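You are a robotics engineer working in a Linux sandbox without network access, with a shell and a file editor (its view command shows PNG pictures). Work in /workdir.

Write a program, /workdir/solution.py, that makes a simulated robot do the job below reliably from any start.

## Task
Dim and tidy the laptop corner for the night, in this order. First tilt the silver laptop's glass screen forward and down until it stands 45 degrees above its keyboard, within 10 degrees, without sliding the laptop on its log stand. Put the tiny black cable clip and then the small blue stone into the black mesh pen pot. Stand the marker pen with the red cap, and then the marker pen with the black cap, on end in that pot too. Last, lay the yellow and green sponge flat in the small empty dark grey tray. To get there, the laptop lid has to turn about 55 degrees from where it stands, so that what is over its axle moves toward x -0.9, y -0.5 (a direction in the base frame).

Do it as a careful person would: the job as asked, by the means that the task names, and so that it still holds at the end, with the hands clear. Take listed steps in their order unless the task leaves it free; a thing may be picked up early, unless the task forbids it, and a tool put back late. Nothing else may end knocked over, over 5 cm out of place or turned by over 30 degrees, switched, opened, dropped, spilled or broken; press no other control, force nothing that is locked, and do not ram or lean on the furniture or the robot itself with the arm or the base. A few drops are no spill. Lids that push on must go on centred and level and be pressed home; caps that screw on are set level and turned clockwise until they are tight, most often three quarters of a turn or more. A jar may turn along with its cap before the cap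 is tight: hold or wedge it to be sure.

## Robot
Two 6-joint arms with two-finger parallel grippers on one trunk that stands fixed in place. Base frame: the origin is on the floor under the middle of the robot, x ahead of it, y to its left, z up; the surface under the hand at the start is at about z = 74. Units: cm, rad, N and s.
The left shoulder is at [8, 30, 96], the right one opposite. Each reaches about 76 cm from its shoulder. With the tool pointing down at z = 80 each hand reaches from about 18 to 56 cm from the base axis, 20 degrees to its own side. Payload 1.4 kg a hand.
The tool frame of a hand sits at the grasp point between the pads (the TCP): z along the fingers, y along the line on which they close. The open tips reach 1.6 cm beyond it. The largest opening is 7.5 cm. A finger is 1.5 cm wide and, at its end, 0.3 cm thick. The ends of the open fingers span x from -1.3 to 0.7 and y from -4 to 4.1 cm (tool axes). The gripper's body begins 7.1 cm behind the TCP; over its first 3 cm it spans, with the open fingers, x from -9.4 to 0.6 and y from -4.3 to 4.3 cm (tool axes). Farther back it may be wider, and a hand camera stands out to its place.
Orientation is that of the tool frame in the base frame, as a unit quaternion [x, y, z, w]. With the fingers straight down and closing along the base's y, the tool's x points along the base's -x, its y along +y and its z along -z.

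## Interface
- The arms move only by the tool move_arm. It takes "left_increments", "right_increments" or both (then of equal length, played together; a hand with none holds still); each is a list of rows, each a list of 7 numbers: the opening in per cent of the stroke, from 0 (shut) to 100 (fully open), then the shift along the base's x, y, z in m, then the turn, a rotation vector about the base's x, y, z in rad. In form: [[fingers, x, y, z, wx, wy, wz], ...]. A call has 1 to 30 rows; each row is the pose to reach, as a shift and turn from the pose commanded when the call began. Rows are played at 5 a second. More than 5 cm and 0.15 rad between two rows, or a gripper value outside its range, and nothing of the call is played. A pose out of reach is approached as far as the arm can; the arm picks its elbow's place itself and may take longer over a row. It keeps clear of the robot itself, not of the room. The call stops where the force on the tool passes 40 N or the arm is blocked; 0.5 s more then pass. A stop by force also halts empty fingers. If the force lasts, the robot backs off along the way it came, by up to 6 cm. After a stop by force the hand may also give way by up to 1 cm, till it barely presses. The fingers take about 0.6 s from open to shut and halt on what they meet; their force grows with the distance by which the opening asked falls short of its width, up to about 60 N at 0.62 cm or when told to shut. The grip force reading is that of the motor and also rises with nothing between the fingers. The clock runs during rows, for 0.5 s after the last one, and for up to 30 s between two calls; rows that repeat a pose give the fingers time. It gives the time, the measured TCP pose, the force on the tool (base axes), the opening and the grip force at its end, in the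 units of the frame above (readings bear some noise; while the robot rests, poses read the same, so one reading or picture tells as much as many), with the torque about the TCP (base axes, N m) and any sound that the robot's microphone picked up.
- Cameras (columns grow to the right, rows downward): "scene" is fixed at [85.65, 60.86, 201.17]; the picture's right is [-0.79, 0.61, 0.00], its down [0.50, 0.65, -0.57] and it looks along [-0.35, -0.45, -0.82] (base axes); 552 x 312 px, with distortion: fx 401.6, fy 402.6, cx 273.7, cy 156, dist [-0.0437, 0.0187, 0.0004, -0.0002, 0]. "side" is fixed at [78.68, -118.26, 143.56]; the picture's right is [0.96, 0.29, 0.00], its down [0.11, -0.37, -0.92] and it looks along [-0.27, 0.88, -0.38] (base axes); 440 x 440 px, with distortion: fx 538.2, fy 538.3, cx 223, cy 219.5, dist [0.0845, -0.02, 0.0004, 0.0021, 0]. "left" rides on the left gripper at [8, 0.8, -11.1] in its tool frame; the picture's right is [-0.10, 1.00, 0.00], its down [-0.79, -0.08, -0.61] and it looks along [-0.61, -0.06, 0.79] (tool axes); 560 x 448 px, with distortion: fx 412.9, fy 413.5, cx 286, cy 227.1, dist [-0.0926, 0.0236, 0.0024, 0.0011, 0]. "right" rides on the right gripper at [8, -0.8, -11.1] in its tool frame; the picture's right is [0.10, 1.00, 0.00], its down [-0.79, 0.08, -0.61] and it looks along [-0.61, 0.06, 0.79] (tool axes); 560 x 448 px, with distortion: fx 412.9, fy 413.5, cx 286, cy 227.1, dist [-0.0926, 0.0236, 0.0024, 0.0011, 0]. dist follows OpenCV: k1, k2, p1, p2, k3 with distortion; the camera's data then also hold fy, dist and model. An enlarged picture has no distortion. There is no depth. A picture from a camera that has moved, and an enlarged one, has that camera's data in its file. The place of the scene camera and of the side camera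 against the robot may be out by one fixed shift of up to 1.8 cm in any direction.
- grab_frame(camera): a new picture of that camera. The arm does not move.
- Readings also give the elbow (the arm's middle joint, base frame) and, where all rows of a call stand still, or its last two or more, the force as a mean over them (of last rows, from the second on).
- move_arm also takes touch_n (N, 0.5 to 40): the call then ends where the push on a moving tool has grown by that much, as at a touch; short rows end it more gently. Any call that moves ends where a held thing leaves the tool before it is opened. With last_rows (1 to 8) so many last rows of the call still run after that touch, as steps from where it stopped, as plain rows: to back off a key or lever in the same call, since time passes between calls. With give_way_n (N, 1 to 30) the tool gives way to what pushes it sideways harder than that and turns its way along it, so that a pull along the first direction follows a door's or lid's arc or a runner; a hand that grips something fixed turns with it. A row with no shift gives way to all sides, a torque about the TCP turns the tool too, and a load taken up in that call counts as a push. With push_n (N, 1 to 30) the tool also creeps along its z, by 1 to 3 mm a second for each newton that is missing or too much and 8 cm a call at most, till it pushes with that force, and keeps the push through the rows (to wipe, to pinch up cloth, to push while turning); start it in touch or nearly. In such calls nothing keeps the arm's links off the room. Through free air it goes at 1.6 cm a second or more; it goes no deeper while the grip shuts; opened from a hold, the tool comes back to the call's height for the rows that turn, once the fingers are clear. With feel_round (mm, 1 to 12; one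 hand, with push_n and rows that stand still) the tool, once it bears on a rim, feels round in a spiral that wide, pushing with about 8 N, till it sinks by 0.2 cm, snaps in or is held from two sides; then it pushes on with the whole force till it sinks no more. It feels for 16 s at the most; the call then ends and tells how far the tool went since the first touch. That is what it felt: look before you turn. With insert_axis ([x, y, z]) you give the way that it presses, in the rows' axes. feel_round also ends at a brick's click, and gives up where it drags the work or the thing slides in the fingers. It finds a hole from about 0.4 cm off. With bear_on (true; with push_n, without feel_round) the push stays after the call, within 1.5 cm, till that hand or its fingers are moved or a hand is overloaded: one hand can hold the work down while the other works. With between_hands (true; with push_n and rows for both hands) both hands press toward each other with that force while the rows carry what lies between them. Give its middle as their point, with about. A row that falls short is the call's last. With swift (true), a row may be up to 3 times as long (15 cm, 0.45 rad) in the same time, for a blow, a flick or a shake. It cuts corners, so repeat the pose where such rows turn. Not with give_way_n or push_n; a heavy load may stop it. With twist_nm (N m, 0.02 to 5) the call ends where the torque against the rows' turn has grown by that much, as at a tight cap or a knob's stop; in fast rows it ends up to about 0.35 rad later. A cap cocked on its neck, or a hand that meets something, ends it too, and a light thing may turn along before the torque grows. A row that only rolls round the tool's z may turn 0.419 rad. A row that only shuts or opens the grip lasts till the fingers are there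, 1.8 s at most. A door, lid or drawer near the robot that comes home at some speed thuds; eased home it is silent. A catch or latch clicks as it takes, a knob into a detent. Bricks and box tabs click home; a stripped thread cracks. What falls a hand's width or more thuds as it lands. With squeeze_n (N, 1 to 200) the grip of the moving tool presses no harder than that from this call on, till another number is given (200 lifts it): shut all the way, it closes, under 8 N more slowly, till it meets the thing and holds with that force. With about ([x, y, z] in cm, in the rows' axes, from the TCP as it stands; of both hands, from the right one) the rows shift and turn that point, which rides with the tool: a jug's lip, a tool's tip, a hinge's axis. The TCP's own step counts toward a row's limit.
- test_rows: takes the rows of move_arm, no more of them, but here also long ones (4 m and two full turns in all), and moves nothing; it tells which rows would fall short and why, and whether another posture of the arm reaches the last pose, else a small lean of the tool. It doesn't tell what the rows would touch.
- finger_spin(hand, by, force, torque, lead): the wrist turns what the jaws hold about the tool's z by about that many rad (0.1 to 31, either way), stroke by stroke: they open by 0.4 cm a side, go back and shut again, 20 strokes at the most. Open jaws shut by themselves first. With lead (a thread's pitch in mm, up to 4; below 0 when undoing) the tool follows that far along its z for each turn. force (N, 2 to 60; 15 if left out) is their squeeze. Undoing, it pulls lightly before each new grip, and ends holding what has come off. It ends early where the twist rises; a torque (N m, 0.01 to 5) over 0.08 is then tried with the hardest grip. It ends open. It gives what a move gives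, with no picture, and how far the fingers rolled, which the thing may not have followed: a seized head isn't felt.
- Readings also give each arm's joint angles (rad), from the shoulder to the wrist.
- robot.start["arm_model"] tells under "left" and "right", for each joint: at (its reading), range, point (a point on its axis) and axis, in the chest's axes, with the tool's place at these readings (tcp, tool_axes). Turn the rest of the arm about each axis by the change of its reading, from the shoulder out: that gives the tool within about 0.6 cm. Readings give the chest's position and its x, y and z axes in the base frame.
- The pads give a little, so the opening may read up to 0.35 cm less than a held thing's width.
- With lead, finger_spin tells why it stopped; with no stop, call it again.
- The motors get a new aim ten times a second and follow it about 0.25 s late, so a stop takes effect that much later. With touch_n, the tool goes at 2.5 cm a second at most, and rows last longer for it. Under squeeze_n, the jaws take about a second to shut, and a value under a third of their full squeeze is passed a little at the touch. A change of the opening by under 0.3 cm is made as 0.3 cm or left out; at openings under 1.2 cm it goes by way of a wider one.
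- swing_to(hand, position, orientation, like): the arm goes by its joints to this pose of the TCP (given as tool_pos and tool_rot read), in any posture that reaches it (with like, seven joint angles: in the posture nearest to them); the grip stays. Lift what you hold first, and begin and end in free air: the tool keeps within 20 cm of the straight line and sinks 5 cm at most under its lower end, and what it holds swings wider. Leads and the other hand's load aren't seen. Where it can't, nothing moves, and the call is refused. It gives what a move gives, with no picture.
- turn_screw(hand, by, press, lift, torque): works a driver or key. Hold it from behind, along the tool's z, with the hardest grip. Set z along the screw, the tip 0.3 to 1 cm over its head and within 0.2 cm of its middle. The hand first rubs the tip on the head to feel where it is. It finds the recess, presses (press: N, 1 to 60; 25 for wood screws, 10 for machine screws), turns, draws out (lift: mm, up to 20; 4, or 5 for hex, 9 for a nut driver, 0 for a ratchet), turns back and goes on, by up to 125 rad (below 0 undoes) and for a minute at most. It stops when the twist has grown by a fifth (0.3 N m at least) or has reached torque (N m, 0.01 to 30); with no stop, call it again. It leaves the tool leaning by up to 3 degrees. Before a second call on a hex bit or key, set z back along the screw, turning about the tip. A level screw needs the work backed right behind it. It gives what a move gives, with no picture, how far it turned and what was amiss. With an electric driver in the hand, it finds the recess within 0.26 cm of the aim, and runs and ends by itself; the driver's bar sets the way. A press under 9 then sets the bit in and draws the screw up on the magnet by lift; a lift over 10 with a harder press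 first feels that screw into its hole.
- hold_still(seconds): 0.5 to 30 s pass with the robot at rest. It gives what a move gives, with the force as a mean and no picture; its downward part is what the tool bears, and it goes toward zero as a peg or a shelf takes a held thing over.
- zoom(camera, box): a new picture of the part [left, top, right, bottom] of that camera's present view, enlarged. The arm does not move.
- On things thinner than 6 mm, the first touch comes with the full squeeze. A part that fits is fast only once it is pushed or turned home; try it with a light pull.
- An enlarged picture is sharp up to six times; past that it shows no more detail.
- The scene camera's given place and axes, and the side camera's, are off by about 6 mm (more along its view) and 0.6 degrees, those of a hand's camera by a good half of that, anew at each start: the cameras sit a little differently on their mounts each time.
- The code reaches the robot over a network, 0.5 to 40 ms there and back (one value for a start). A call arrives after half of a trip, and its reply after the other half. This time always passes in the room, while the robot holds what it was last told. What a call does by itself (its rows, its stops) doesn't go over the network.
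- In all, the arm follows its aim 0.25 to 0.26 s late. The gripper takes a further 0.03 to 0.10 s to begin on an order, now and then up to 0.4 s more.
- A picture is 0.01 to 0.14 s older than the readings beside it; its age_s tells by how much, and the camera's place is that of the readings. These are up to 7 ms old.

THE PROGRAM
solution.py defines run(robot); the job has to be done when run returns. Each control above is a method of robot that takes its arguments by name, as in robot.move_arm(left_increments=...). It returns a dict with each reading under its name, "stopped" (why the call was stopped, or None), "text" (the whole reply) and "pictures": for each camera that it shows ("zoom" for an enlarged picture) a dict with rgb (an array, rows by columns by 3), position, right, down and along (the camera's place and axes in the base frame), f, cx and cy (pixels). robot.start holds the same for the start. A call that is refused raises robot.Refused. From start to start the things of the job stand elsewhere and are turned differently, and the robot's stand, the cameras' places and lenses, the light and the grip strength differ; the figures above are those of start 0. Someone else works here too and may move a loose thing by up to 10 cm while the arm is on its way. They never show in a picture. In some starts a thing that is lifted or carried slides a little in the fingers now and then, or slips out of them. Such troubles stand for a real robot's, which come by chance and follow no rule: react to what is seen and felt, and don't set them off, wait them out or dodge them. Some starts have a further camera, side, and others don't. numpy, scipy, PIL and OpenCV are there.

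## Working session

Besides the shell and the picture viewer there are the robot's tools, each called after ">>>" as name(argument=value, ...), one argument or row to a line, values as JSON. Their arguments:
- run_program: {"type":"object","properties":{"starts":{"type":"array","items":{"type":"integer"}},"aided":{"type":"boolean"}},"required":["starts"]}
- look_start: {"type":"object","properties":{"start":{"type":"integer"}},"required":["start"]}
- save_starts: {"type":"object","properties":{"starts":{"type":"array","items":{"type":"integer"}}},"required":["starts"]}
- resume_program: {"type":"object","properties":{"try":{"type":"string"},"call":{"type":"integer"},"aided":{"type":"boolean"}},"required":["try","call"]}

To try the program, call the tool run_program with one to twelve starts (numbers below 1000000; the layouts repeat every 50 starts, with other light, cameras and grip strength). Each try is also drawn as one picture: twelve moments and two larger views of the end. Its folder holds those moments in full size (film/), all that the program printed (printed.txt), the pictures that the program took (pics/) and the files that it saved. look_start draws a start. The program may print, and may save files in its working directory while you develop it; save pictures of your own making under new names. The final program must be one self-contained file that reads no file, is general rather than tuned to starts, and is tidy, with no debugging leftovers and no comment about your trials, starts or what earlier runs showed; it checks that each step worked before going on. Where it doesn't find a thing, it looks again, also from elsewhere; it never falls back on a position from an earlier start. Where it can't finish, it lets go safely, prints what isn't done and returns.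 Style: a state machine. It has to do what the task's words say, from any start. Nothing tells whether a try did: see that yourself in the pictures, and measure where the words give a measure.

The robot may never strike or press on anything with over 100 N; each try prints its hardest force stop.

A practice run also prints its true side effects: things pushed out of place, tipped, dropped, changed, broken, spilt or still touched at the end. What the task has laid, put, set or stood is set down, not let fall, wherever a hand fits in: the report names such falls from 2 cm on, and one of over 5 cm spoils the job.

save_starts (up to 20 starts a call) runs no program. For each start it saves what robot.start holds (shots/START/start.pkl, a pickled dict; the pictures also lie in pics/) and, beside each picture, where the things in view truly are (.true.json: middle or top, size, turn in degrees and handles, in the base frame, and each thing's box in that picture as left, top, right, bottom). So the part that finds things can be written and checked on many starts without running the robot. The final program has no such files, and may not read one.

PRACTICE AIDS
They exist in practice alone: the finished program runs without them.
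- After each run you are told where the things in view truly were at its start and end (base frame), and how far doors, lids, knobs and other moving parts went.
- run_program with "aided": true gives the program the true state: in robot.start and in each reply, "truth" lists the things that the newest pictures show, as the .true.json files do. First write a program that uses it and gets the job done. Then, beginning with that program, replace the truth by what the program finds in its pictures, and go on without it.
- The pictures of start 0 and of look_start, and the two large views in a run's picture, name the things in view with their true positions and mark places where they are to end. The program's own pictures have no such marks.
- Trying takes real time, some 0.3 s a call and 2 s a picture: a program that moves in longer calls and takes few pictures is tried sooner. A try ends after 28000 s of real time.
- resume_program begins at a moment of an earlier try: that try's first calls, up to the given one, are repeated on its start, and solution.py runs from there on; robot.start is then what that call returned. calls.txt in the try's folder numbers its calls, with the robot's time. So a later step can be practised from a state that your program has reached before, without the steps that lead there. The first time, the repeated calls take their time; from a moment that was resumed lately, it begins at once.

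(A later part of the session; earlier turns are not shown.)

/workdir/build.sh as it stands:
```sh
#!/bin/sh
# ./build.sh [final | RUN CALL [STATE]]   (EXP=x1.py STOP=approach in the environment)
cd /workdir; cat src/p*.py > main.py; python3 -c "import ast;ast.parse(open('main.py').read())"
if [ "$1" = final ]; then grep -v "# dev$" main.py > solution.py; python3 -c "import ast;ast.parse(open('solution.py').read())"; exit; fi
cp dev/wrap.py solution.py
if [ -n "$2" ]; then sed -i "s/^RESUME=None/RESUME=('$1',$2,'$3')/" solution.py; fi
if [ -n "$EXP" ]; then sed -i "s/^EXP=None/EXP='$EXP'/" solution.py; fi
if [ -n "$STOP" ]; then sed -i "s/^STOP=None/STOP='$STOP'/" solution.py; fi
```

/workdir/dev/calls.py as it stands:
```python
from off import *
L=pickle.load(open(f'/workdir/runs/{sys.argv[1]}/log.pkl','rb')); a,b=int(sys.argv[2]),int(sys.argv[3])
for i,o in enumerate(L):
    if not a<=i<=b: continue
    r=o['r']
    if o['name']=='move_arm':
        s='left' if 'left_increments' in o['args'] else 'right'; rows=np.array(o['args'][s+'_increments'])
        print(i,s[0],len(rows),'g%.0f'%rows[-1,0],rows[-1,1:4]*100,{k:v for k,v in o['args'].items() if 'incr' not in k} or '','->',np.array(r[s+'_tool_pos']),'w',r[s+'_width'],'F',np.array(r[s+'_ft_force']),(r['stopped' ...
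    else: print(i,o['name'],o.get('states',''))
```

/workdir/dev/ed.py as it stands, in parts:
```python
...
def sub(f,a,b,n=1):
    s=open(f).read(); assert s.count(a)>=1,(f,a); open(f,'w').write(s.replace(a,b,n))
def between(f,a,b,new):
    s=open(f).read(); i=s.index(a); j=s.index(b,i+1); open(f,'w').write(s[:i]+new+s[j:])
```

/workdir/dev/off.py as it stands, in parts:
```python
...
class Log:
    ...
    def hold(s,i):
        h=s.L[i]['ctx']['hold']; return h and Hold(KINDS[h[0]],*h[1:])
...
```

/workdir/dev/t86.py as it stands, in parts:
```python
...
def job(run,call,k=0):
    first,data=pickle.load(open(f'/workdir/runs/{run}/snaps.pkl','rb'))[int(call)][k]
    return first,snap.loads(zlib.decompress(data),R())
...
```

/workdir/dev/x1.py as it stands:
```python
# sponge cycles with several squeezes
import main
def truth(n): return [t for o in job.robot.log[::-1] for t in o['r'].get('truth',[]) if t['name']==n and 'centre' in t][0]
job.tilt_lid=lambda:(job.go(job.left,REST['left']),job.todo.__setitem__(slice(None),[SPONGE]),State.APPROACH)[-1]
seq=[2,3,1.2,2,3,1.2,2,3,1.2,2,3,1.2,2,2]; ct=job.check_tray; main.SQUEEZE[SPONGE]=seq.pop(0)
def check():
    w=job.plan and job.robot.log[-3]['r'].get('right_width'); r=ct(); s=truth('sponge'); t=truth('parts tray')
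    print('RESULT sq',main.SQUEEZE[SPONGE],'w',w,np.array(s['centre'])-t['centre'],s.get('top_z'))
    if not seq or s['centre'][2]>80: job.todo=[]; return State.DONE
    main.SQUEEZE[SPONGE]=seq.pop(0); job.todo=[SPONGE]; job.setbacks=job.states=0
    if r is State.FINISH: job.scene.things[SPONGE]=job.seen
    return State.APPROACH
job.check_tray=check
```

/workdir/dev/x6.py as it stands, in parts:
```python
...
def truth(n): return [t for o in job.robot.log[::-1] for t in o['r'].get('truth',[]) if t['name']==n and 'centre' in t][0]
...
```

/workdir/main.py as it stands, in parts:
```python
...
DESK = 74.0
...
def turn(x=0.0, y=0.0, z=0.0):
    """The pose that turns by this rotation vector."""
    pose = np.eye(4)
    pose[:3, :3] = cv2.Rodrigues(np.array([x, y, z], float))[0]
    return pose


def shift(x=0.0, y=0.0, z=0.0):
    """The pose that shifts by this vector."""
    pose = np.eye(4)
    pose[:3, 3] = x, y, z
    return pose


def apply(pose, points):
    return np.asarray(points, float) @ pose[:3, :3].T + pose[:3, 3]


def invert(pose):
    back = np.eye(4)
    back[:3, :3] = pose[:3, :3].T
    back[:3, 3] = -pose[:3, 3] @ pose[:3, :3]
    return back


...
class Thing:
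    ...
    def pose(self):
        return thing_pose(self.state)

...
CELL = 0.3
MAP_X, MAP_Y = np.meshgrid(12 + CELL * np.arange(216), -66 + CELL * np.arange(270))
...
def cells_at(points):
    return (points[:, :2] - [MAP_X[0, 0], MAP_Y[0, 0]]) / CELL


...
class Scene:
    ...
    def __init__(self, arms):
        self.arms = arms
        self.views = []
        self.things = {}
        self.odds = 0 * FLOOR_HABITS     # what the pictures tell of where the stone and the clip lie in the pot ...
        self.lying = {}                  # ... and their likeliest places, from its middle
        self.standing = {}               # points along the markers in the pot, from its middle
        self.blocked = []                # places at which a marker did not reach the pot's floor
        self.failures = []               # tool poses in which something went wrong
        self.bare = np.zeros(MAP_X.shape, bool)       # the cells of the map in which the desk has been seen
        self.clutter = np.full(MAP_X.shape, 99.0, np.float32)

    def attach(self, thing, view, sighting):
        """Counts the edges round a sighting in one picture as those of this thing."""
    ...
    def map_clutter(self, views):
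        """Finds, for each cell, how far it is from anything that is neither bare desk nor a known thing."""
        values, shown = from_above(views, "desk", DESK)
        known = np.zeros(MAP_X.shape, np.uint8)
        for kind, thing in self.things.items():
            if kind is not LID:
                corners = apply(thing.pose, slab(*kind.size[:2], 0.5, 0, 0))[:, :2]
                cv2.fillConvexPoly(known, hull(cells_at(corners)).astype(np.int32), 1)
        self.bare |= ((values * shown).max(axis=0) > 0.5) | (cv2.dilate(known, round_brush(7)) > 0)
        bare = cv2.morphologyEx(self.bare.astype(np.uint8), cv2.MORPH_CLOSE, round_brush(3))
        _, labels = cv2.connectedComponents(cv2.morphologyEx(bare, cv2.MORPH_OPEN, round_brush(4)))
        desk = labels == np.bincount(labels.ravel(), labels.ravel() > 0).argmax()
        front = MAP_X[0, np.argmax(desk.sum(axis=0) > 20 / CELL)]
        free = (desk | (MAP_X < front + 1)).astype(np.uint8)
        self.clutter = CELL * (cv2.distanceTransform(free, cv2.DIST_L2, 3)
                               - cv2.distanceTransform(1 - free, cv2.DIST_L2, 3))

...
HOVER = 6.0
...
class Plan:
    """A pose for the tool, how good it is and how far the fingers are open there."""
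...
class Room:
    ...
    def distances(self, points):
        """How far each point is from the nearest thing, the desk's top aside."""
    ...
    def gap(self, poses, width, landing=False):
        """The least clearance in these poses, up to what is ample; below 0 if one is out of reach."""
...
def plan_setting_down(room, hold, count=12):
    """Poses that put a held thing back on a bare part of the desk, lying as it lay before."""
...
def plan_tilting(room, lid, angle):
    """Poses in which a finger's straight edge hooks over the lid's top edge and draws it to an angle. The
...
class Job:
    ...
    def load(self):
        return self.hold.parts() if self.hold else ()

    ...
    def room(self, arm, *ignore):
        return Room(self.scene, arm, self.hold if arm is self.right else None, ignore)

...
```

View /workdir/runs/060_start312/film.png

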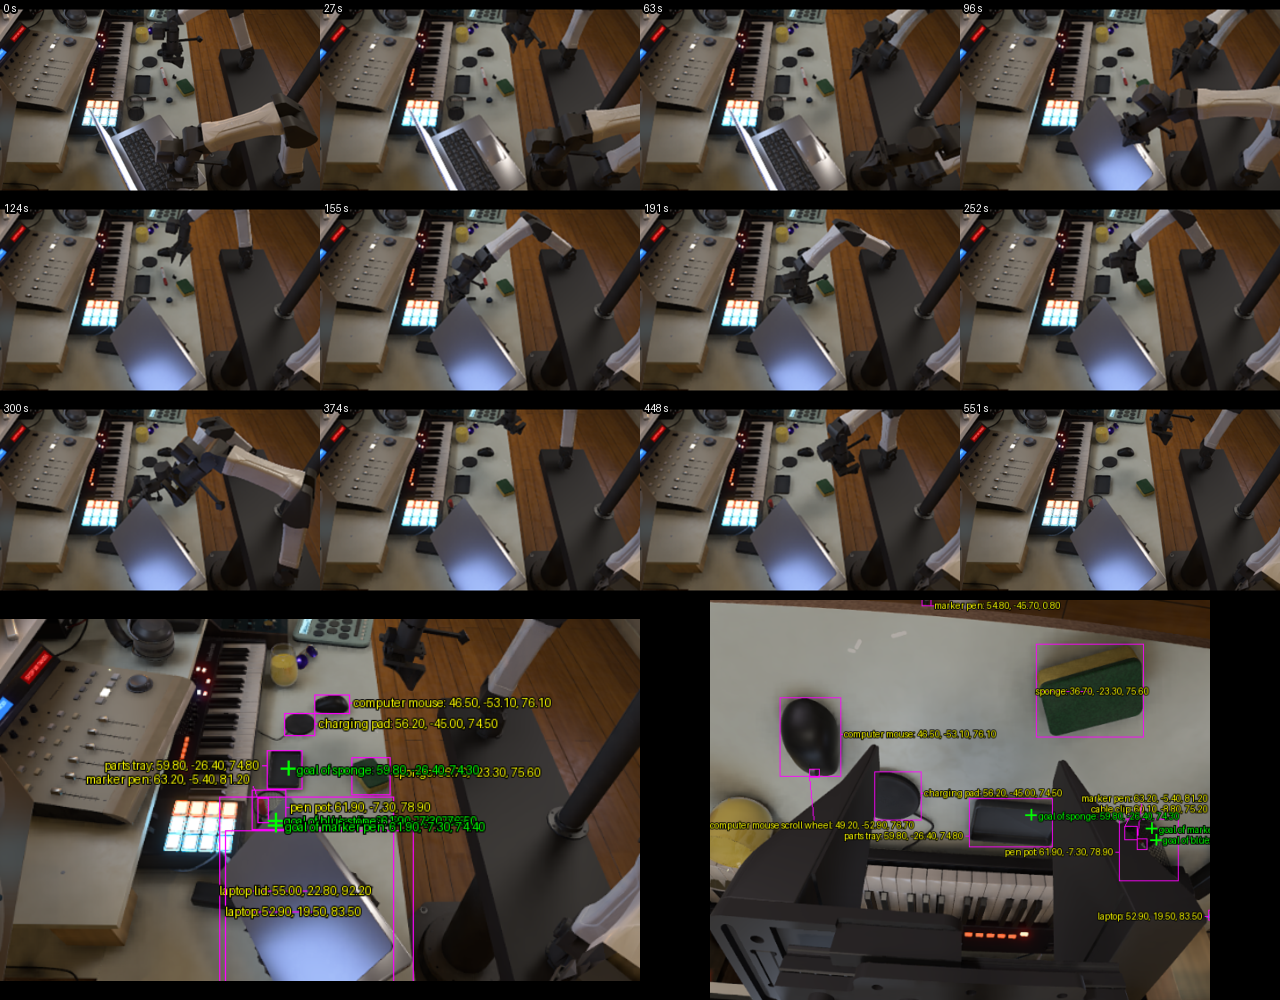

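```bash
cd /workdir && cat src/p5_plans.py
```

```text
# ------------------------------------------------------------------------------------ plans

CLUTTER_HEIGHT = 6.5                 # taken for whatever stands on the desk and is not known
AMPLE = 2.5                          # more clearance than this is no better
ARMS_APART = 2.5                     # the robot halts an arm this near to the other
HOVER = 6.0
MARKER_PLAY = 1.6                    # by so much the fingers must be able to open where they let go of a marker
HOOK = (FINGER_EDGE, 0, -2.3)        # the point of the fingers that draws the lid


@dataclass
class Hold:
    """A thing in the hand: its pose in tool axes and, for a marker, which end is its foot."""
    kind: Kind
    pose: np.ndarray
    foot: int = 0
    width: float = 0.0

    def __post_init__(self):
        """The fingers centre what they grip, and square it up if it is long."""
        inside = (0, 0, self.kind.size[2] / 2)
        middle, side = apply(self.pose, inside), self.pose[:3, 1]
        if self.kind in (*MARKERS, SPONGE):
            self.pose = turn(*np.cross(side, (0, np.sign(side[1]), 0))) @ self.pose
        self.pose = placed(self.pose, middle * [1, 0, 1], inside)

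    def parts(self):
        return [apply(self.pose, part.points) for part in self.kind.parts]

    def ends(self):
        """A marker's foot and head in tool axes."""
        return apply(self.pose, [(end * MARKER_END, 0, MARKER_AXIS) for end in (self.foot, -self.foot)])

    def spheres(self):
        length, width, height = self.kind.size
        radius = min(width, height) / 2
        xs = np.linspace(radius - length / 2, length / 2 - radius, int(length / radius) - 1)
        points = list(product(xs, {radius - width / 2, width / 2 - radius}, (height / 2,)))
        return np.c_[apply(self.pose, points), np.full(len(points), radius)]


def find_held(view, tool, hold):
    """The hold of a marker as the other hand's camera shows it, or None. It may have turned between the fingers."""
    grip = np.array([apply(invert(hold.pose), (0, 0, 0))[0], 0, MARKER_AXIS])
    kind = replace(hold.kind, parts=tuple(replace(part, points=part.points - grip) for part in hold.kind.parts))
    camera, view.camera = view.camera, invert(tool @ hold.pose @ shift(*grip)) @ view.camera
    leeway = np.array([0.7, 0.5, 0.7, 0.04, 0.1])
    fits = [refine(Thing(kind, (x, 0, 0, 0, pitch), "tone"), [view], (12, 7, 4), leeway)
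            for x in (0, -0.9, 0.9) for pitch in np.arange(-7, 8) * 0.09]
    quality, best = max(((edge_match(marker, [view]) - np.abs(marker.state) @ (0.03, 0.03, 0.03, 0, 0.1), marker)
                         for marker in fits), key=lambda fit: fit[0])
    view.camera = camera
    print("held", round(quality, 2), best.state)  # dev
    return replace(hold, pose=hold.pose @ shift(*grip) @ best.pose @ shift(*-grip)) if quality > 0.4 else None


def resting(kind, pose):
    return Thing(kind, (*pose[:2, 3], DESK, np.arctan2(pose[1, 0], pose[0, 0]), 0))


@dataclass
class Plan:
    """A pose for the tool, how good it is and how far the fingers are open there."""
    score: float
    pose: np.ndarray
    opening: float = 0.0
    hold: Hold = None
    heading: float = 0.0             # for a marker, the way in which the hand faces
    way_in: list = None              # its foot's places, from the pot's middle, with its directions there ...
    way_up: list = None              # ... and the same once the foot is down


def best_of(plans):
    return max(filter(None, plans), key=lambda plan: plan.score, default=None)


def outside(excess):
    """The signed distance from a box, given by how much a point exceeds it along each axis."""
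    return np.linalg.norm(np.maximum(excess, 0), axis=-1) + np.minimum(excess.max(axis=-1), 0)


class Room:
    """Everything that an arm and its load have to keep clear of."""

    def __init__(self, scene, arm, hold=None, ignore=(), hollow_tray=False):
        self.arm, self.scene = arm, scene
        self.load = hold.spheres() if hold else np.zeros((0, 4))
        self.pot = scene.things.get(POT)
        boxes = [(shift(0, 0, 75.5), (35, 86, 20))]           # the robot halts an arm this near to its own stand
        for kind, thing in scene.things.items():
            if kind is LID:
                level = shift(*thing.state[:3]) @ turn(z=thing.state[3])
                boxes.append((level @ shift(10.5, 0, -5.2), (24.5, LID_WIDTH + 1, 11)))
                if kind not in ignore:
                    boxes.append((thing.pose @ shift(x=LID_LENGTH / 2), (LID_LENGTH + 0.5, LID_WIDTH + 0.5, 1.4)))
            elif kind is TRAY and hollow_tray:
                boxes += [(thing.pose @ shift(*middle), size) for middle, size in TRAY_WALLS]
            elif kind is not POT and kind not in ignore:
                boxes.append((thing.pose @ shift(z=kind.size[2] / 2), kind.size))
        self.boxes = np.array([invert(pose)[:3] for pose, _ in boxes])
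        self.halves = np.array([size for _, size in boxes]) / 2
        other = next(other for other in scene.arms if other is not arm)
        fingers = [(*apply(other.tool(), (x, y * other.width, z)), radius)
                   for x, z, radius in ((-0.5, 0, 1.8), (-2.5, -4, 3.3)) for y in (-0.5, 0.5)]
        markers = [(*point + self.pot.state[:3], MARKER_RADIUS) for point in chain(*scene.standing.values())]
        self.spheres = np.r_[other.skin(other.joints, other.width)[-25:], fingers] + [0, 0, 0, ARMS_APART]
        self.spheres = np.vstack([self.spheres, *markers])

    def distances(self, points):
        """How far each point is from the nearest thing, the desk's top aside."""
        local = np.einsum("bij,pj->pbi", self.boxes[..., :3], points) + self.boxes[..., 3]
        distances = [outside(np.abs(local) - self.halves).min(axis=1),
                     outside(np.c_[self.scene.from_clutter(points), points[:, 2] - DESK - CLUTTER_HEIGHT]),
                     (np.linalg.norm(points[:, None] - self.spheres[:, :3], axis=2) - self.spheres[:, 3]).min(axis=1)]
        if self.pot:
            radius = np.linalg.norm(points[:, :2] - self.pot.state[:2], axis=1)
            wall = np.abs(radius - POT_RADIUS + POT_WALL / 2) - POT_WALL / 2
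            distances.append(outside(np.c_[wall, points[:, 2] - DESK - POT_HEIGHT]))
        return np.min(distances, axis=0)

    def clearance(self, joints, width, landing=False):
        """The least gap round the arm and its load. On landing, load and fingertips may meet the desk."""
        skin = self.arm.skin(joints, width)
        hand = skin[:-7]
        shoulder = 5 + 2 * ramp(hand[:, 2], 108, 102)
        column = np.linalg.norm(hand[:, :2] - self.arm.base[:2], axis=1) - hand[:, 3] - shoulder
        if not landing:
            skin = np.r_[skin, np.c_[apply(self.arm.tool(joints), self.load[:, :3]), self.load[:, 3]]]
        above = skin[:, 2] - skin[:, 3] - DESK + (skin[:, 3] < 1.3) * (AMPLE if landing else 0)
        return min((self.distances(skin[:, :3]) - skin[:, 3]).min(), above.min(), column.min())

    def gap(self, poses, width, landing=False):
        """The least clearance in these poses, up to what is ample; below 0 if one is out of reach."""
        gap = AMPLE
        for pose in poses:
            joints = self.arm.solve(pose)
            if joints is None or gap < 0:
                return -99.0
            limit = np.minimum(joints - JOINT_LOW, JOINT_HIGH - joints).min()
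            gap = min(gap, 30 * limit, max(0.35, 25 * (joints[2] - STRETCHED)), self.clearance(joints, width, landing))
        return gap

    def raised(self, joints, height, width):
        """The readings at which the hand has risen by up to a height, drawing back where that keeps it clearer."""
        arm, best = self.arm, (-np.inf, joints)
        for share, back in product((1, 0.5), (0, 4, 8)):
            option = arm.solve(shift(*(height * share * UP - back * toward(joints[0]))) @ arm.tool(joints))
            if option is not None and option[2] > STRETCHED + 0.1:
                gaps = np.minimum([self.clearance(step, width) for step in np.linspace(joints, option, 6)[1:]], AMPLE)
                best = max(best, (gaps.min() + gaps.mean() + 2 * share - 0.1 * back, option), key=lambda rise: rise[0])
        return best[1]

    def route(self, goal, width):
        """A joint path to the goal that keeps clear of everything."""
        arm = self.arm

        def margin(path):
            steps = [arm.joints] + arm.subdivide(arm.joints, path, 2.5)
            gaps = np.array([self.clearance(joints, width) for joints in steps])
            count = np.arange(len(steps))
            needed = np.minimum(np.minimum(gaps[0] + 0.5 * count, gaps[-1] + 0.5 * count[::-1]), AMPLE + 1)
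            return (gaps - needed).min() + 0.4

        hubs = [arm.solve(placed(pointing(0, tilt), arm.base + (x, 0, 4))) for x, tilt in ((28, 0.3), (32, 0.9))]
        paths = chain([[goal]], ([self.raised(arm.joints, height, width), *hub, self.raised(goal, height, width), goal]
                                 for hub in ([], hubs[:1], hubs[1:]) for height in (4, 9, 15)))
        best = (-np.inf, None)
        for path in paths:
            best = max(best, (margin(path), path), key=lambda option: option[0])
            if best[0] >= 0:
                break
        if best[0] < -2.0:
            raise Cornered("there is no clear way")
        return best[1]

    def distrust(self, pose):
        """What a pose loses by being like those that have failed."""
        steps = [difference(pose, failed) for failed in self.scene.failures]
        return sum(2 * np.exp(-np.linalg.norm(step[:3]) / 2 - np.linalg.norm(step[3:]) / 0.3) for step in steps)

    def bearing(self, point):
        return np.arctan2(*(point[:2] - self.arm.base[:2])[::-1])


def share_in_view(arm, pose, hidden, points):
    """The share of these points that the camera would show in a pose of the tool."""
    return np.mean(sample(hidden, project(arm.lens, pose @ arm.camera_mount(), points), outside=1) == 0)


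def viewpoints(room, thing, width, load=(), like=None):
    """Poses from which the hand's camera sees a thing well, the best first; if possible, turned like a given one."""
    arm, corners = room.arm, apply(thing.pose, thing.kind.points)
    hidden, mount, middle = hand_mask(arm, width, load), arm.camera_mount(), corners.mean(axis=0)
    marks = np.r_[corners, (corners + np.roll(corners, 4, axis=0)) / 2]
    turns = [(pointing(room.bearing(middle) + turned, tilt), 2 + abs(turned))
             for turned in (0, -0.5, 0.5, -1.0, 1.0) for tilt in (-0.15, 0.05, 0.25, 0.45)]
    plans = []
    for (pose, cost), distance, pixel in product(turns + ([] if like is None else [(like, 0)]), (23, 28, 34, 41),
                                                 ((286, 100), (286, 135), (130, 120), (440, 120))):
        ray = np.linalg.solve(arm.lens, (*pixel, 1))
        pose = placed(pose, middle, apply(mount, distance * ray / np.linalg.norm(ray)))
        shown = share_in_view(arm, pose, hidden, marks)
        if shown < 0.6 or room.gap([pose], width) < AMPLE:
            continue
        sight = np.linspace(middle, apply(pose, mount[:3, 3]), 12)[1:7]
        blocked = thing.kind is not POT and room.distances(sight + [0, 0, 1.5]).min() < 1.5
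        plans.append(Plan(20 * shown - 0.1 * distance - cost - abs(pixel[0] - 286) / 200 - 5 * blocked, pose))
    poses = []
    for plan in sorted(plans, key=lambda plan: -plan.score):
        if all(np.linalg.norm((plan.pose @ mount - pose @ mount)[:2, 3]) > 11 for pose in poses):
            poses.append(plan.pose)
    return poses


def watchpoints(room, tool, hold):
    """Poses from which a hand's camera sees, from the side, the other hand hold a marker over the pot."""
    arm, pot = room.arm, room.pot
    marker = np.linspace(*apply(tool, hold.ends()), 6)
    points = np.r_[pot.state[:3] + ring(5, 8, POT_HEIGHT), pot.state[:3] + ring(4, 4), marker]
    hidden, mount = hand_mask(arm, STROKE), arm.camera_mount()
    middle, plans = pot.state[:3] + (POT_HEIGHT + 2) * UP, []
    for heading, tilt, distance, row in product(
            np.arange(-1.6, -0.1, 0.2), (0.2, 0.35, 0.5, 0.65, 0.8), (27, 32, 38, 45, 53), (150, 190)):
        ray = np.linalg.solve(arm.lens, (286, row, 1))
        pose = placed(pointing(heading, tilt), middle, apply(mount, distance * ray / np.linalg.norm(ray)))
        shown = share_in_view(arm, pose, hidden, points)
        gap = room.gap([pose, shift(z=3) @ pose, shift(y=-2) @ pose], STROKE) if shown > 0.85 else 0
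        if gap < 1.2:
            continue
        eye = apply(pose, mount[:3, 3])
        lines = np.linspace(points[:-1], eye, 16)[4:]
        blocked = np.mean((room.distances(lines.reshape(-1, 3)) < 1).reshape(len(lines), -1).any(axis=0))
        sight = (middle - eye) / distance
        sideways = abs(sight @ tool[:3, 1]) / np.linalg.norm(sight[:2])
        score = 10 * (shown - blocked) + 5 * sideways + 2 * gap - 0.07 * distance - 4 * abs(sight[2] + 0.6)
        plans.append(Plan(score, pose))
    return [plan.pose for plan in sorted(plans, key=lambda plan: -plan.score)]


def pinch(spot, heading, tilt, lean, depth, opening):
    """The pose whose fingers close on a spot, with their lowest corner this far below it."""
    pose = turn(z=heading) @ turn(x=lean) @ pointing(0, tilt)
    beyond = depth - FINGER_EDGE * abs(np.sin(tilt)) - opening / 2 * abs(np.sin(lean))
    return placed(pose, spot, (0, 0, TIP + beyond / pose[2, 2]))


def grasps(room, thing):
    """The ways to take a thing. Where it has fallen onto another, nothing may come between the closing fingers."""
    kind, yaw = thing.kind, thing.state[3]
    if kind in MARKERS:
        ways = [((end * (MARKER_END - 1.9), 0, MARKER_AXIS), yaw + (end < 0) * np.pi, -end, 0.2 * (end < 0))
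                for end in (1, -1)]
        ways += [((0, 0, MARKER_AXIS), yaw + turned, 0, 0) for turned in (0, np.pi)]
        depth, openings = 0.8, (4.6, 3.5)
    elif kind is SPONGE:
        ways = [((x, 0, 2.3), yaw + turned, 0, 0.3 * abs(x)) for x in (0, -2, 2) for turned in (0, np.pi)]
        depth, openings = 0.7, (STROKE,)
    elif kind is STONE:
        ways = [((0, 0, 1.2), yaw + turned, 0, 0.8 * abs(np.sin(turned))) for turned in np.arange(12) * np.pi / 6]
        depth, openings = 0.9, (5.6, 4.8)
    else:
        ways = [((0, 0, 0.7), yaw + k * np.pi / 4, 0, cost) for k, cost in enumerate((0, 3, 0.5, 3) * 2)]
        depth, openings = 0.55, (4.6, 3.8)
    tilts, leans = (-0.42, -0.28, -0.14, 0, 0.14, 0.28, 0.42, 0.6), (0,) if kind is SPONGE else (0, -0.2, 0.2)
    plans = []
    for (spot, heading, foot, cost), tilt, lean, opening in product(ways, tilts, leans, openings):
        pose = pinch(apply(thing.pose, spot), heading, tilt, lean, depth, opening)
        gap = room.gap([pose, shift(z=HOVER) @ pose], opening, landing=True)
        if gap > 0 and thing.cue:
            gap = min(gap, *(room.gap([pose], width, True) for width in np.linspace(kind.size[1], opening, 3)[:2]))
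        if gap > 0:
            cost += 0.3 * (openings[0] - opening) + 5 * abs(lean) + (0 if kind in MARKERS else 1.5 * abs(tilt))
            cost += 0.2 * abs(wrapped(heading - room.bearing(thing.state)))
            cost += room.distrust(pose)
            plans.append(Plan(gap - cost, pose, opening, Hold(kind, invert(pose) @ thing.pose, foot, kind.size[1])))
    return sorted(plans, key=lambda plan: -plan.score)


def plan_lowering(room, hold):
    """The pose that holds a small thing as deep in the pot as the fingers can go and open. The far side
    is best: it leaves the near side of the floor to the markers."""
    rim, opening = np.r_[room.pot.state[:2], DESK + POT_HEIGHT], hold.width + 0.7
    options = product((0, -0.3, 0.3), (0.25, 0.4, 0.55, 0.7, 0.85), np.arange(0.5, 4.1, 0.5), (0, 0.6, 1.2, 1.8))
    best = None
    for score, turned, tilt, depth, far in sorted(((o[2] + 1.3 * o[3] - abs(o[0]), *o) for o in options), reverse=True):
        if best and best.score > score + 8:
            break
        heading = room.bearing(rim) + turned
        pose = placed(pointing(heading, tilt), rim - depth * UP + far * toward(heading), (0, 0, TIP))
        gap = room.gap([pose, shift(z=depth + 3) @ pose], opening)
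        if gap > 0.3:
            best = best_of((best, Plan(score + 10 * min(gap, 0.8) - room.distrust(pose), pose, opening)))
    return best


def floor_room(scene, spots):
    """How much room a marker's foot has at these spots of the pot's floor."""
    taken = [(*spot, 1.75 if kind is STONE else 1.3) for kind, spot in scene.lying.items()]
    taken += [(*points[0, :2], MARKER_RADIUS - 0.1) for points in scene.standing.values()]
    taken = np.array(taken + [(*spot, 1.2) for spot in scene.blocked] + [(99, 99, 0)])
    return (np.linalg.norm(spots[:, None, :2] - taken[:, :2], axis=2) - taken[:, 2]).min(axis=1) - MARKER_RADIUS


def landings(scene, bearing):
    """Spots by the pot's wall at which a marker's foot may come down, with their scores. The first
    marker leaves a good spot to the second, if it can a nearer one."""
    spots = ring(2.8, 24, POT_FLOOR)
    free = floor_room(scene, spots)
    scores = 4 * np.tanh(1.2 * free + 0.25)
    if not scene.standing:
        left = np.minimum(free, np.linalg.norm(spots[:, None] - spots, axis=2) - 2.4)
        second = (2.5 * np.tanh(1.2 * left + 0.25) - 0.15 * spots @ toward(bearing)).max(axis=1)
        scores += second - second.max()
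    return zip(spots, scores)


def beside_marker(scene, way):
    """What a marker's way scores by keeping clear of one that stands in the pot. A nudge does little harm."""
    swept = np.array([foot + np.linspace(0, 1.4, 12)[:, None] * lean for foot, lean in way]).reshape(-1, 1, 3)
    gaps = [np.linalg.norm(swept - other, axis=-1).min() - 2 * MARKER_RADIUS for other in scene.standing.values()]
    return min(gaps + [1.0]) + 2 * min(gaps + [0.0])


def ways_in(scene, spot):
    """The ways, with their scores, on which a marker's foot goes from over the rim to a spot of the floor."""
    heights = (5.4, 4.2, 2.4, 0.6, -1.3) if scene.standing else (3.0, 1.8, 0.6, -1.3)
    for entry, share in product(np.r_[ring(2.1, 12, POT_HEIGHT), ring(1.1, 6, POT_HEIGHT)], (0.5, 0.8)):
        gate, lean = entry * [share, share, 1], entry - spot
        places = [gate + height * UP for height in heights] + [(entry + spot) / 2 + 1.2 * UP]
        way = [(place, lean) for place in places + [spot + height * UP for height in (3.2, 1.3, 0)]]
        past = min([np.linalg.norm((gate - other[-1])[:2]) - 2.9 for other in scene.standing.values()] + [0])
        if np.linalg.norm(lean[:2]) < 3.6:
            cost = 2 * np.linalg.norm(gate[:2]) * (share - 0.5) + 0.4 * np.linalg.norm((entry - 0.4 * spot)[:2])
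            yield beside_marker(scene, way[3:]) + 3 * past - cost, way


def ways_up(scene, spot, bearing):
    """The ways, with their scores, on which a marker's foot slides inward from a spot and its head goes toward
    the rim, where it comes to rest. The first marker sweeps the middle of the floor clear on its way. One that
    does not lean straight outward may roll along the rim."""
    for inward, turned in product((0.42, 0.65, 0.8), (0, 0.6, -0.6, 1.2, -1.2, 2.0, -2.0, np.pi)):
        foot, rest = spot * [inward, inward, 1], apply(turn(z=turned), spot * [0.82, 0.82, 0]) + POT_HEIGHT * UP
        swept, lean = foot if scene.standing else spot * [0.12, 0.12, 1], rest - foot
        way = [(swept + 0.4 * UP, lean), (foot + 0.4 * UP, lean), (foot, lean)]
        crowded = -min(floor_room(scene, foot[None])[0] + 0.3, 0) if scene.standing else -0.3 * rest @ toward(bearing)
        yield beside_marker(scene, way) - 0.8 * np.linalg.norm(lean[:2]) - 4 * inward - 1.5 * abs(turned) - crowded, way


def standing_pose(hold, heading, foot, lean):
    """The pose that holds a marker with its foot at a place and its head in a direction from there."""
    ends = hold.ends()
    axis = (ends[1] - ends[0]) / (2 * MARKER_END)
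    pose = pointing(heading, np.arctan2(-axis[0], -axis[2]))
    return placed(turn(*np.cross(pose[:3, :3] @ axis, lean / np.linalg.norm(lean))) @ pose, foot, ends[0])


def clearest(room, hold, heading, ways, steps):
    """The best of these ways, with its score, on which the opened hand is clear at the given steps. A way loses
    where the shut fingers would brush the other marker at its end."""
    best = (-np.inf, None)
    for score, way in ways:
        if score + 1.5 < best[0]:
            break
        poses = [standing_pose(hold, heading, room.pot.state[:3] + way[step][0], way[step][1]) for step in steps]
        gap = room.gap(poses, hold.width + MARKER_PLAY, landing=True)
        if gap > 0.25:
            score += 2 * min(gap, 1.0) + 4 * min(room.gap(poses[:1], hold.width, landing=True) - 0.3, 0)
            best = max(best, (score, way), key=lambda option: option[0])
    return best


def plan_standing(scene, room, hold):
    """The way on which a marker goes to a free spot of the pot's floor and is set upright there."""
    middle = room.pot.state[:3]
    bearing = room.bearing(middle)
    options = []
    for spot, score in landings(scene, bearing):
        inward, upward = (sorted(ways, key=lambda way: -way[0])[:16]
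                          for ways in (ways_in(scene, spot), ways_up(scene, spot, bearing)))
        options += [(score - 0.5 * abs(turned), inward, upward, bearing + turned)
                    for turned in (0, -0.35, 0.35, -0.7, 0.7)]
    best = None
    for score, inward, upward, heading in sorted(options, key=lambda o: -(o[0] + o[1][0][0] + o[2][0][0]))[:60]:
        if best and best.score > score + inward[0][0] + upward[0][0] + 3.2:
            break
        up_score, way_up = clearest(room, hold, heading, upward, (-1, 0))
        in_score, way_in = clearest(room, hold, heading, inward if way_up else (), (-1, 0, -5, -3))
        if way_in:
            pose = standing_pose(hold, heading, middle + way_in[-1][0], way_in[-1][1])
            score += in_score + up_score - room.distrust(pose)
            best = best_of((best, Plan(score, pose, hold.width + MARKER_PLAY, None, heading, way_in, way_up)))
    return best


def plan_aside(scene, room, hold, plan):
    """The plan by which a marker's foot that is held up on its way down steps to a freer spot close by, or None."""
    middle, (foot, lean) = room.pot.state[:3], plan.way_in[-1]
    spots = np.r_[ring(2.7, 48, POT_FLOOR), ring(2.0, 24, POT_FLOOR)]
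    free = np.where(np.linalg.norm(spots - foot, axis=1) < 1.8, floor_room(scene, spots), -np.inf)
    spot = spots[free.argmax()]
    way = [(foot + 3.2 * UP, lean)] + [(spot + height * UP, lean + foot - spot) for height in (3.2, 1.3, 0)]
    upward = sorted(ways_up(scene, spot, room.bearing(middle)), key=lambda way: -way[0])
    way_up = clearest(room, hold, plan.heading, upward, (-1, 0))[1]
    gap = room.gap([standing_pose(hold, plan.heading, middle + spot, way[-1][1])], hold.width, landing=True)
    return replace(plan, way_in=way, way_up=way_up) if free.max() > -0.3 and gap > 0 and way_up else None


def plan_laying(room, hold, tray):
    """The pose that lays the sponge in the tray. Where the arm must lean to reach it, the near edge lands first."""
    near = np.sign(apply(invert(tray.pose), room.arm.base)[1])
    edge = near * SPONGE.size[1] / 2
    plans = []
    for turned, lean, along in product((0, np.pi), (0, 0.1, 0.2, 0.3, 0.4), (0, -0.7, 0.7)):
        rest = shift(along, edge - 0.6 * near * lean, TRAY_FLOOR) @ turn(x=-near * lean) @ shift(y=-edge)
        pose = tray.pose @ rest @ turn(z=turned) @ invert(hold.pose)
        gap = room.gap([pose, shift(z=HOVER) @ pose], STROKE, landing=True)
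        if gap > 0.3:
            plans.append(Plan(min(gap, 1.5) - 6 * lean - 0.7 * abs(along) - room.distrust(pose), pose, STROKE))
    return best_of(plans)


def plan_placing(scene, arm, hold):
    """The pose that takes a held thing to where it belongs, or None."""
    if hold.kind is SPONGE:
        return plan_laying(Room(scene, arm, hold, (SPONGE, TRAY)), hold, scene.things[TRAY])
    room = Room(scene, arm, hold, (hold.kind,))
    if hold.kind in MARKERS:
        return plan_standing(scene, room, hold) if hold.foot else None
    return plan_lowering(room, hold)


def plan_grasp(scene, arm, thing):
    """The best way to take a thing, and whether the thing can then be placed without taking it anew."""
    under = [kind for kind in (TRAY, SPONGE) if kind in scene.things and scene.things[kind].covers(thing.state[:3], 0)]
    in_tray = thing.cue and thing.kind is not SPONGE
    options = grasps(Room(scene, arm, ignore=(thing.kind, *under), hollow_tray=in_tray), thing)
    if thing.kind in (CLIP, STONE) or not options:
        return next(iter(options), None), True
    firsts = {}
    for option in options:
        firsts.setdefault(tuple(np.round(option.hold.pose[[0, 0, 2], [3, 0, 0]] * [0.5, 1, 10])), option)
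    pairs = ((option, plan_placing(scene, arm, option.hold)) for option in firsts.values())
    placeable = (replace(option, score=option.score + placing.score) for option, placing in pairs if placing)
    direct = best_of(islice(placeable, 5))
    return (direct, True) if direct else (options[0], False)


def plan_setting_down(room, hold, count=12):
    """Poses that put a held thing back on a bare part of the desk, lying as it lay before."""
    plans = []
    for x, y, yaw in product(np.arange(29, 48, 3), np.arange(-45, -10, 3), np.arange(8) * np.pi / 4):
        rest = shift(x, y, DESK + 0.1) @ turn(z=yaw)
        pose = rest @ invert(hold.pose)
        spheres = hold.spheres()
        free = (room.distances(apply(pose, spheres[:, :3])) - spheres[:, 3]).min()
        if free > 1.5:
            plans.append(Plan(min(free, 4.0) - 0.05 * np.hypot(x - 36, y + 28), pose, hold.width + 1.6))
    plans.sort(key=lambda plan: -plan.score)
    reachable = (plan for plan in plans if room.gap([plan.pose, shift(z=HOVER) @ plan.pose], plan.opening, True) > 1)
    return list(islice(reachable, count))


def plan_tilting(room, lid, angle):
    """Poses in which a finger's straight edge hooks over the lid's top edge and draws it to an angle. The
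    steeper the fingers, the better they hook; the nearer the lid's middle, the less they turn the laptop."""
    options = product((0, -5, -8), (0, -0.15, -0.3, -0.45), np.linspace(0.6, 1.3, 8))
    for along, turned, tilt in sorted(options, key=lambda o: 0.004 * o[0] ** 2 + o[1] ** 2 + max(o[2], 3 * o[2] - 2.2)):
        poses = []
        for share in np.linspace(0, 1, 14):
            now = (lid.state[4] + 3 * DEG) * (1 - share) + angle * share
            edge = apply(thing_pose(np.r_[lid.state[:4], now]), (LID_LENGTH, along, 0.3))
            pose = pointing(lid.state[3] + np.pi + turned, tilt * (1 - share) + 0.8 * share)
            poses.append(placed(pose, edge, HOOK))
        poses = [shift(z=4.5) @ poses[0], *poses, shift(z=5) @ poses[-1]]
        if room.gap(poses, 0) >= AMPLE:
            return poses
    return None
```

```bash
cd /workdir/dev && python3 calls.py 060_start312 133 144 | cut -c1-260; cat t86.py; cat t80.py | head -30
```

```text
133 r 5 g47 [0.31 0.61 0.12] {'touch_n': 18.0} -> [ 58.03 -15.72  76.  ] w 3.43 F [-3.4 -0.7  9. ]  
134 r 4 g0 [0. 0. 0.] {'squeeze_n': 25} -> [ 59.79 -15.29  76.17] w 1.58 F [0.4 0.1 2.4]  
135 r 10 g0 [-0.82 -0.55  7.35]  -> [ 58.47 -15.83  81.38] w 1.58 F [ 1.3 -0.5 -2.8]  ['aim', 'set_down']
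136 r 16 g0 [-27.07 -16.82   0.52]  -> [ 31.69 -32.5   83.13] w 1.58 F [3.1 2.4 1.2]  
137 r 8 g0 [-0.36  0.19 -4.04] {'touch_n': 18.0} -> [ 31.42 -32.51  79.29] w 1.58 F [ 1.2 -0.6  1.8]  
138 r 6 g0 [ 0.3   0.17 -1.71] {'touch_n': 18.0} -> [ 31.65 -32.44  77.64] w 1.58 F [-0.6 -1.3  0.8]  
139 r 6 g0 [ 0.06 -0.09 -1.51] {'touch_n': 18.0} -> [ 31.93 -32.42  76.28] w 1.58 F [-0.2  0.1  3.9]  
140 r 5 g0 [-0.62 -0.11 -0.37] {'touch_n': 18.0} -> [ 31.92 -32.56  76.2 ] w 1.58 F [-1.   1.6  6.3]  
141 r 4 g42 [0. 0. 0.]  -> [ 31.66 -32.6   75.93] w 3.17 F [0.3 2.2 3.3]  
142 r 10 g42 [0.78 0.05 6.88]  -> [ 31.54 -32.52  82.11] w 3.17 F [-0.6  0.8 -2.6]  ['approach']
143 r 15 g61 [ 2.76 -3.52  5.6 ]  -> [ 34.44 -35.8   88.11] w 4.55 F [-3.7  1.8 -0.2]  
144 grab_frame ['recover', 'search']
from off import *
import zlib,snap
def job(run,call,k=0):
    first,data=pickle.load(open(f'/workdir/runs/{run}/snaps.pkl','rb'))[int(call)][k]
    return first,snap.loads(zlib.decompress(data),R())
if __name__=='__main__':
    Sn=pickle.load(open(f'/workdir/runs/036_start12/snaps.pkl','rb'))
    for c,l in Sn.items():
        for k,(n,_) in enumerate(l):
            if n=='tilt_lid':
                _,D=job('036_start12',c,k); S=D['scene']; L=D['left']; lid=S.things[LID]; room=Room(S,L,None,(LID,)); print(c,lid.state,L.errors[:6],L.base_shift)
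                for along,turned in product((0,-5),(0,-.15,-.3)):
                    o=[]
                    for tilt in np.arange(.8,1.45,.1):
                        now=lid.state[4]+3*DEG; edge=apply(thing_pose(np.r_[lid.state[:4],now]),(LID_LENGTH,along,.3)); p=placed(pointing(lid.state[3]+np.pi+turned,tilt),edge,HOOK)
                        j=L.solve(shift(z=4.5)@p); o.append((round(room.gap([shift(z=4.5)@p,p],0),1), None if j is None else j[2:4].round(2).tolist()))
                    print(along,turned,[(float(a),b) for a,b in o])
    S,A=D['scene'],D['right']
    print([A.solve(stance(*v)) for v in((50,-30,96,.3,.35),(46,-16,97,.9,.35))])
from off import *
run=sys.argv[1]; a,b=int(sys.argv[2]),int(sys.argv[3])
G=Log(run); ims=[]
for i in G.frames():
    if a<=i<=b:
        v=G.view(i); ims.append(raw(v,f'{i} {G.state(i)}',1.4))
        for t in G.truth(i):
            if t['name'] in sys.argv[4:]: print(i,{k:t[k] for k in t if k not in('box',)})
sheet(ims,3,.75)
```

```bash
cd /workdir/dev && cat > t113.py <<'E'
from t86 import *
run='060_start312'
G=Log(run)
for i in range(134,146):
    for t in G.truth(i):
        if t['name']=='marker pen': print(i,{k:t[k] for k in t if k not in('box','name')})
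Sn=pickle.load(open(f'/workdir/runs/{run}/snaps.pkl','rb'))
print([(n) for n,_ in Sn[135]])
_,D=job(run,135,1); S=D['scene']
print(D['hold'].pose.round(2),D['hold'].foot)
b=S.bare
print(MAP_X.shape,MAP_X.min(),MAP_X.max())
im=np.dstack([b*255,(S.clutter>0)*120,b*0]).astype(np.uint8)
cv2.imwrite('view/a.png',cv2.resize(im,None,fx=3,fy=3,interpolation=cv2.INTER_NEAREST))
for y in (-40,-35,-30,-25,-20):
    c=cells_at(np.c_[np.arange(20,40,1.),np.full(20,y)]).round().astype(int)
    print(y,b[c[:,1],c[:,0]].astype(int))
E
python3 t113.py; grep -l set_down ../runs/*/trace.txt | head -40
```

```text
134 {'centre': [63.2, -5.4, 81.2], 'size': [13.5, 2.0, 1.8], 'yaw': 61.0, 'tilt': 84, 'foot_top_z': [74.3, 88.1]}
134 {'centre': [59.2, -15.6, 75.0], 'size': [13.5, 2.0, 1.8], 'yaw': -177.0, 'tilt': 1, 'foot_top_z': [74.0, 76.0]}
135 {'centre': [63.2, -5.4, 81.2], 'size': [13.5, 2.0, 1.8], 'yaw': 61.0, 'tilt': 84, 'foot_top_z': [74.3, 88.1]}
135 {'centre': [57.8, -15.9, 80.2], 'size': [13.5, 2.0, 1.8], 'yaw': -176.0, 'tilt': 3, 'foot_top_z': [78.9, 81.4]}
136 {'centre': [63.2, -5.4, 81.2], 'size': [13.5, 2.0, 1.8], 'yaw': 61.0, 'tilt': 84, 'foot_top_z': [74.3, 88.1]}
136 {'centre': [31.1, -31.9, 82.0], 'size': [13.5, 2.0, 1.8], 'yaw': 135.0, 'tilt': 3, 'foot_top_z': [80.7, 83.3]}
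137 {'centre': [63.2, -5.4, 81.2], 'size': [13.5, 2.0, 1.8], 'yaw': 61.0, 'tilt': 84, 'foot_top_z': [74.3, 88.1]}
137 {'centre': [30.9, -31.9, 78.3], 'size': [13.5, 2.0, 1.8], 'yaw': 135.0, 'tilt': 4, 'foot_top_z': [76.8, 79.7]}
138 {'centre': [63.2, -5.4, 81.2], 'size': [13.5, 2.0, 1.8], 'yaw': 61.0, 'tilt': 84, 'foot_top_z': [74.3, 88.1]}
138 {'centre': [31.1, -31.8, 76.6], 'size': [13.5, 2.0, 1.8], 'yaw': 135.0, 'tilt': 5, 'foot_top_z': [75.2, 78.0]}
139 {'centre': [63.2, -5.4, 81.2], 'size': [13.5, 2.0, 1.8], 'yaw': 61.0, 'tilt': 84, 'foot_top_z': [74.3, 88.1]}
139 {'centre': [31.4, -31.9, 75.2], 'size': [13.5, 2.0, 1.8], 'yaw': 135.0, 'tilt': 3, 'foot_top_z': [74.0, 76.5]}
140 {'centre': [63.2, -5.4, 81.2], 'size': [13.5, 2.0, 1.8], 'yaw': 61.0, 'tilt': 84, 'foot_top_z': [74.3, 88.1]}
140 {'centre': [31.5, -31.9, 75.2], 'size': [13.5, 2.0, 1.8], 'yaw': 135.0, 'tilt': 3, 'foot_top_z': [74.0, 76.4]}
141 {'centre': [63.2, -5.4, 81.2], 'size': [13.5, 2.0, 1.8], 'yaw': 61.0, 'tilt': 84, 'foot_top_z': [74.3, 88.1]}
141 {'centre': [54.8, -45.8, 0.8], 'size': [13.5, 2.0, 1.8], 'yaw': -9.0, 'tilt': 155, 'foot_top_z': [-0.5, 2.1]}
142 {'centre': [63.2, -5.4, 81.2], 'size': [13.5, 2.0, 1.8], 'yaw': 61.0, 'tilt': 84, 'foot_top_z': [74.3, 88.1]}
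142 {'centre': [54.8, -45.7, 0.8], 'size': [13.5, 2.0, 1.8], 'yaw': -8.0, 'tilt': 145, 'foot_top_z': [-0.6, 2.2]}
143 {'centre': [63.2, -5.4, 81.2], 'size': [13.5, 2.0, 1.8], 'yaw': 61.0, 'tilt': 84, 'foot_top_z': [74.3, 88.1]}
143 {'centre': [54.8, -45.7, 0.8], 'size': [13.5, 2.0, 1.8], 'yaw': -8.0, 'tilt': 145, 'foot_top_z': [-0.6, 2.2]}
144 {'centre': [63.2, -5.4, 81.2], 'size': [13.5, 2.0, 1.8], 'yaw': 61.0, 'tilt': 84, 'foot_top_z': [74.3, 88.1]}
144 {'centre': [54.8, -45.7, 0.8], 'size': [13.5, 2.0, 1.8], 'yaw': -8.0, 'tilt': 145, 'foot_top_z': [-0.6, 2.2]}
145 {'centre': [63.2, -5.4, 81.2], 'size': [13.5, 2.0, 1.8], 'yaw': 61.0, 'tilt': 84, 'foot_top_z': [74.3, 88.1]}
145 {'centre': [54.8, -45.7, 0.8], 'size': [13.5, 2.0, 1.8], 'yaw': -8.0, 'tilt': 145, 'foot_top_z': [-0.6, 2.2]}
['aim', 'set_down']
[[ 0.84  0.   -0.55  0.11]
 [ 0.   -1.   -0.    0.  ]
 [-0.55  0.   -0.84  2.09]
 [ 0.    0.    0.    1.  ]] 0
(270, 216) 12.0 76.5
-40 [0 0 0 0 0 0 0 0 0 0 0 0 1 1 1 1 1 1 1 1]
-35 [0 0 0 0 0 1 1 1 1 1 1 0 1 1 1 1 1 1 1 1]
-30 [0 0 0 0 0 0 0 0 0 0 0 0 1 1 1 1 1 1 1 1]
-25 [0 0 0 0 0 0 1 1 1 0 0 1 1 1 1 1 1 1 1 1]
-20 [0 0 0 0 0 0 0 0 0 0 1 1 1 1 1 1 1 1 1 1]
../runs/026_start10/trace.txt
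../runs/026_start27/trace.txt
../runs/026_start33/trace.txt
../runs/027_start22/trace.txt
../runs/032_start14/trace.txt
../runs/033_start14/trace.txt
../runs/034_start31/trace.txt
../runs/036_start12/trace.txt
../runs/036_start53/trace.txt
../runs/040_start52/trace.txt
../runs/040_start59/trace.txt
../runs/044_start120/trace.txt
../runs/045_start72/trace.txt
../runs/045_start77/trace.txt
../runs/048_start128/trace.txt
../runs/048_start83/trace.txt
../runs/049_start112/trace.txt
../runs/049_start170/trace.txt
../runs/049_start183/trace.txt
../runs/050_start202/trace.txt
../runs/050_start203/trace.txt
../runs/050_start209/trace.txt
../runs/051_start217/trace.txt
../runs/053_start203/trace.txt
../runs/060_start310/trace.txt
../runs/060_start312/trace.txt
```

```bash
cd /workdir && cat dev/ed.py && cat > /tmp/e.py <<'E'
from ed import *
sub(S,"""        self.clutter = np.full(MAP_X.shape, 99.0, np.float32)
""","""        self.clutter = np.full(MAP_X.shape, 99.0, np.float32)
        self.front = 0.0                 # where the desk begins
""")
sub(S,"""        front = MAP_X[0, np.argmax(desk.sum(axis=0) > 20 / CELL)]
        free = (desk | (MAP_X < front + 1)).astype(np.uint8)
""","""        self.front = MAP_X[0, np.argmax(desk.sum(axis=0) > 20 / CELL)]
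        free = (desk | (MAP_X < self.front + 1)).astype(np.uint8)
""")
between(P,"def plan_setting_down(","def plan_tilting(",'''def plan_setting_down(room, hold, count=12):
    """Poses that put a held thing back on a bare part of the desk, well in from its edge, lying as it lay before."""
    front, spheres, plans = room.scene.front, hold.spheres(), []
    for x, y, yaw in product(front + np.arange(6, 28, 2), np.arange(-45, -5, 2.5), np.arange(8) * np.pi / 4):
        pose = shift(x, y, DESK + 0.1) @ turn(z=yaw) @ invert(hold.pose)
        points = apply(pose, spheres[:, :3])
        free, inward = (room.distances(points) - spheres[:, 3]).min(), (points[:, 0] - spheres[:, 3]).min() - front
        if free > 1.5 and inward > 3.5:
            score = min(free, 4.0) + 0.3 * min(inward, 8.0) - 0.05 * np.hypot(x - 38, y + 28)
            plans.append(Plan(score, pose, hold.width + 1.6))
    plans.sort(key=lambda plan: -plan.score)
    reachable = (plan for plan in plans if room.gap([plan.pose, shift(z=HOVER) @ plan.pose], plan.opening, True) > 1)
    return list(islice(reachable, count))


''')
E
PYTHONPATH=dev python3 /tmp/e.py && ./build.sh && grep -n -A18 "^def plan_setting_down" main.py
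```

```text
G,A,V,S,P,J=('/workdir/src/'+n for n in('p1_geometry.py','p2_arm.py','p3_vision.py','p4_scene.py','p5_plans.py','p6_job.py'))
def sub(f,a,b,n=1):
    s=open(f).read(); assert s.count(a)>=1,(f,a); open(f,'w').write(s.replace(a,b,n))
def between(f,a,b,new):
    s=open(f).read(); i=s.index(a); j=s.index(b,i+1); open(f,'w').write(s[:i]+new+s[j:])
1720:def plan_setting_down(room, hold, count=12):
1721-    """Poses that put a held thing back on a bare part of the desk, well in from its edge, lying as it lay before."""
1722-    front, spheres, plans = room.scene.front, hold.spheres(), []
1723-    for x, y, yaw in product(front + np.arange(6, 28, 2), np.arange(-45, -5, 2.5), np.arange(8) * np.pi / 4):
1724-        pose = shift(x, y, DESK + 0.1) @ turn(z=yaw) @ invert(hold.pose)
1725-        points = apply(pose, spheres[:, :3])
1726-        free, inward = (room.distances(points) - spheres[:, 3]).min(), (points[:, 0] - spheres[:, 3]).min() - front
1727-        if free > 1.5 and inward > 3.5:
1728-            score = min(free, 4.0) + 0.3 * min(inward, 8.0) - 0.05 * np.hypot(x - 38, y + 28)
1729-            plans.append(Plan(score, pose, hold.width + 1.6))
1730-    plans.sort(key=lambda plan: -plan.score)
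1731-    reachable = (plan for plan in plans if room.gap([plan.pose, shift(z=HOVER) @ plan.pose], plan.opening, True) > 1)
1732-    return list(islice(reachable, count))
1733-
1734-
1735-def plan_tilting(room, lid, angle):
1736-    """Poses in which a finger's straight edge hooks over the lid's top edge and draws it to an angle. The
1737-    steeper the fingers, the better they hook; the nearer the lid's middle, the less they turn the laptop."""
1738-    options = product((0, -5, -8), (0, -0.15, -0.3, -0.45), np.linspace(0.6, 1.3, 8))
```

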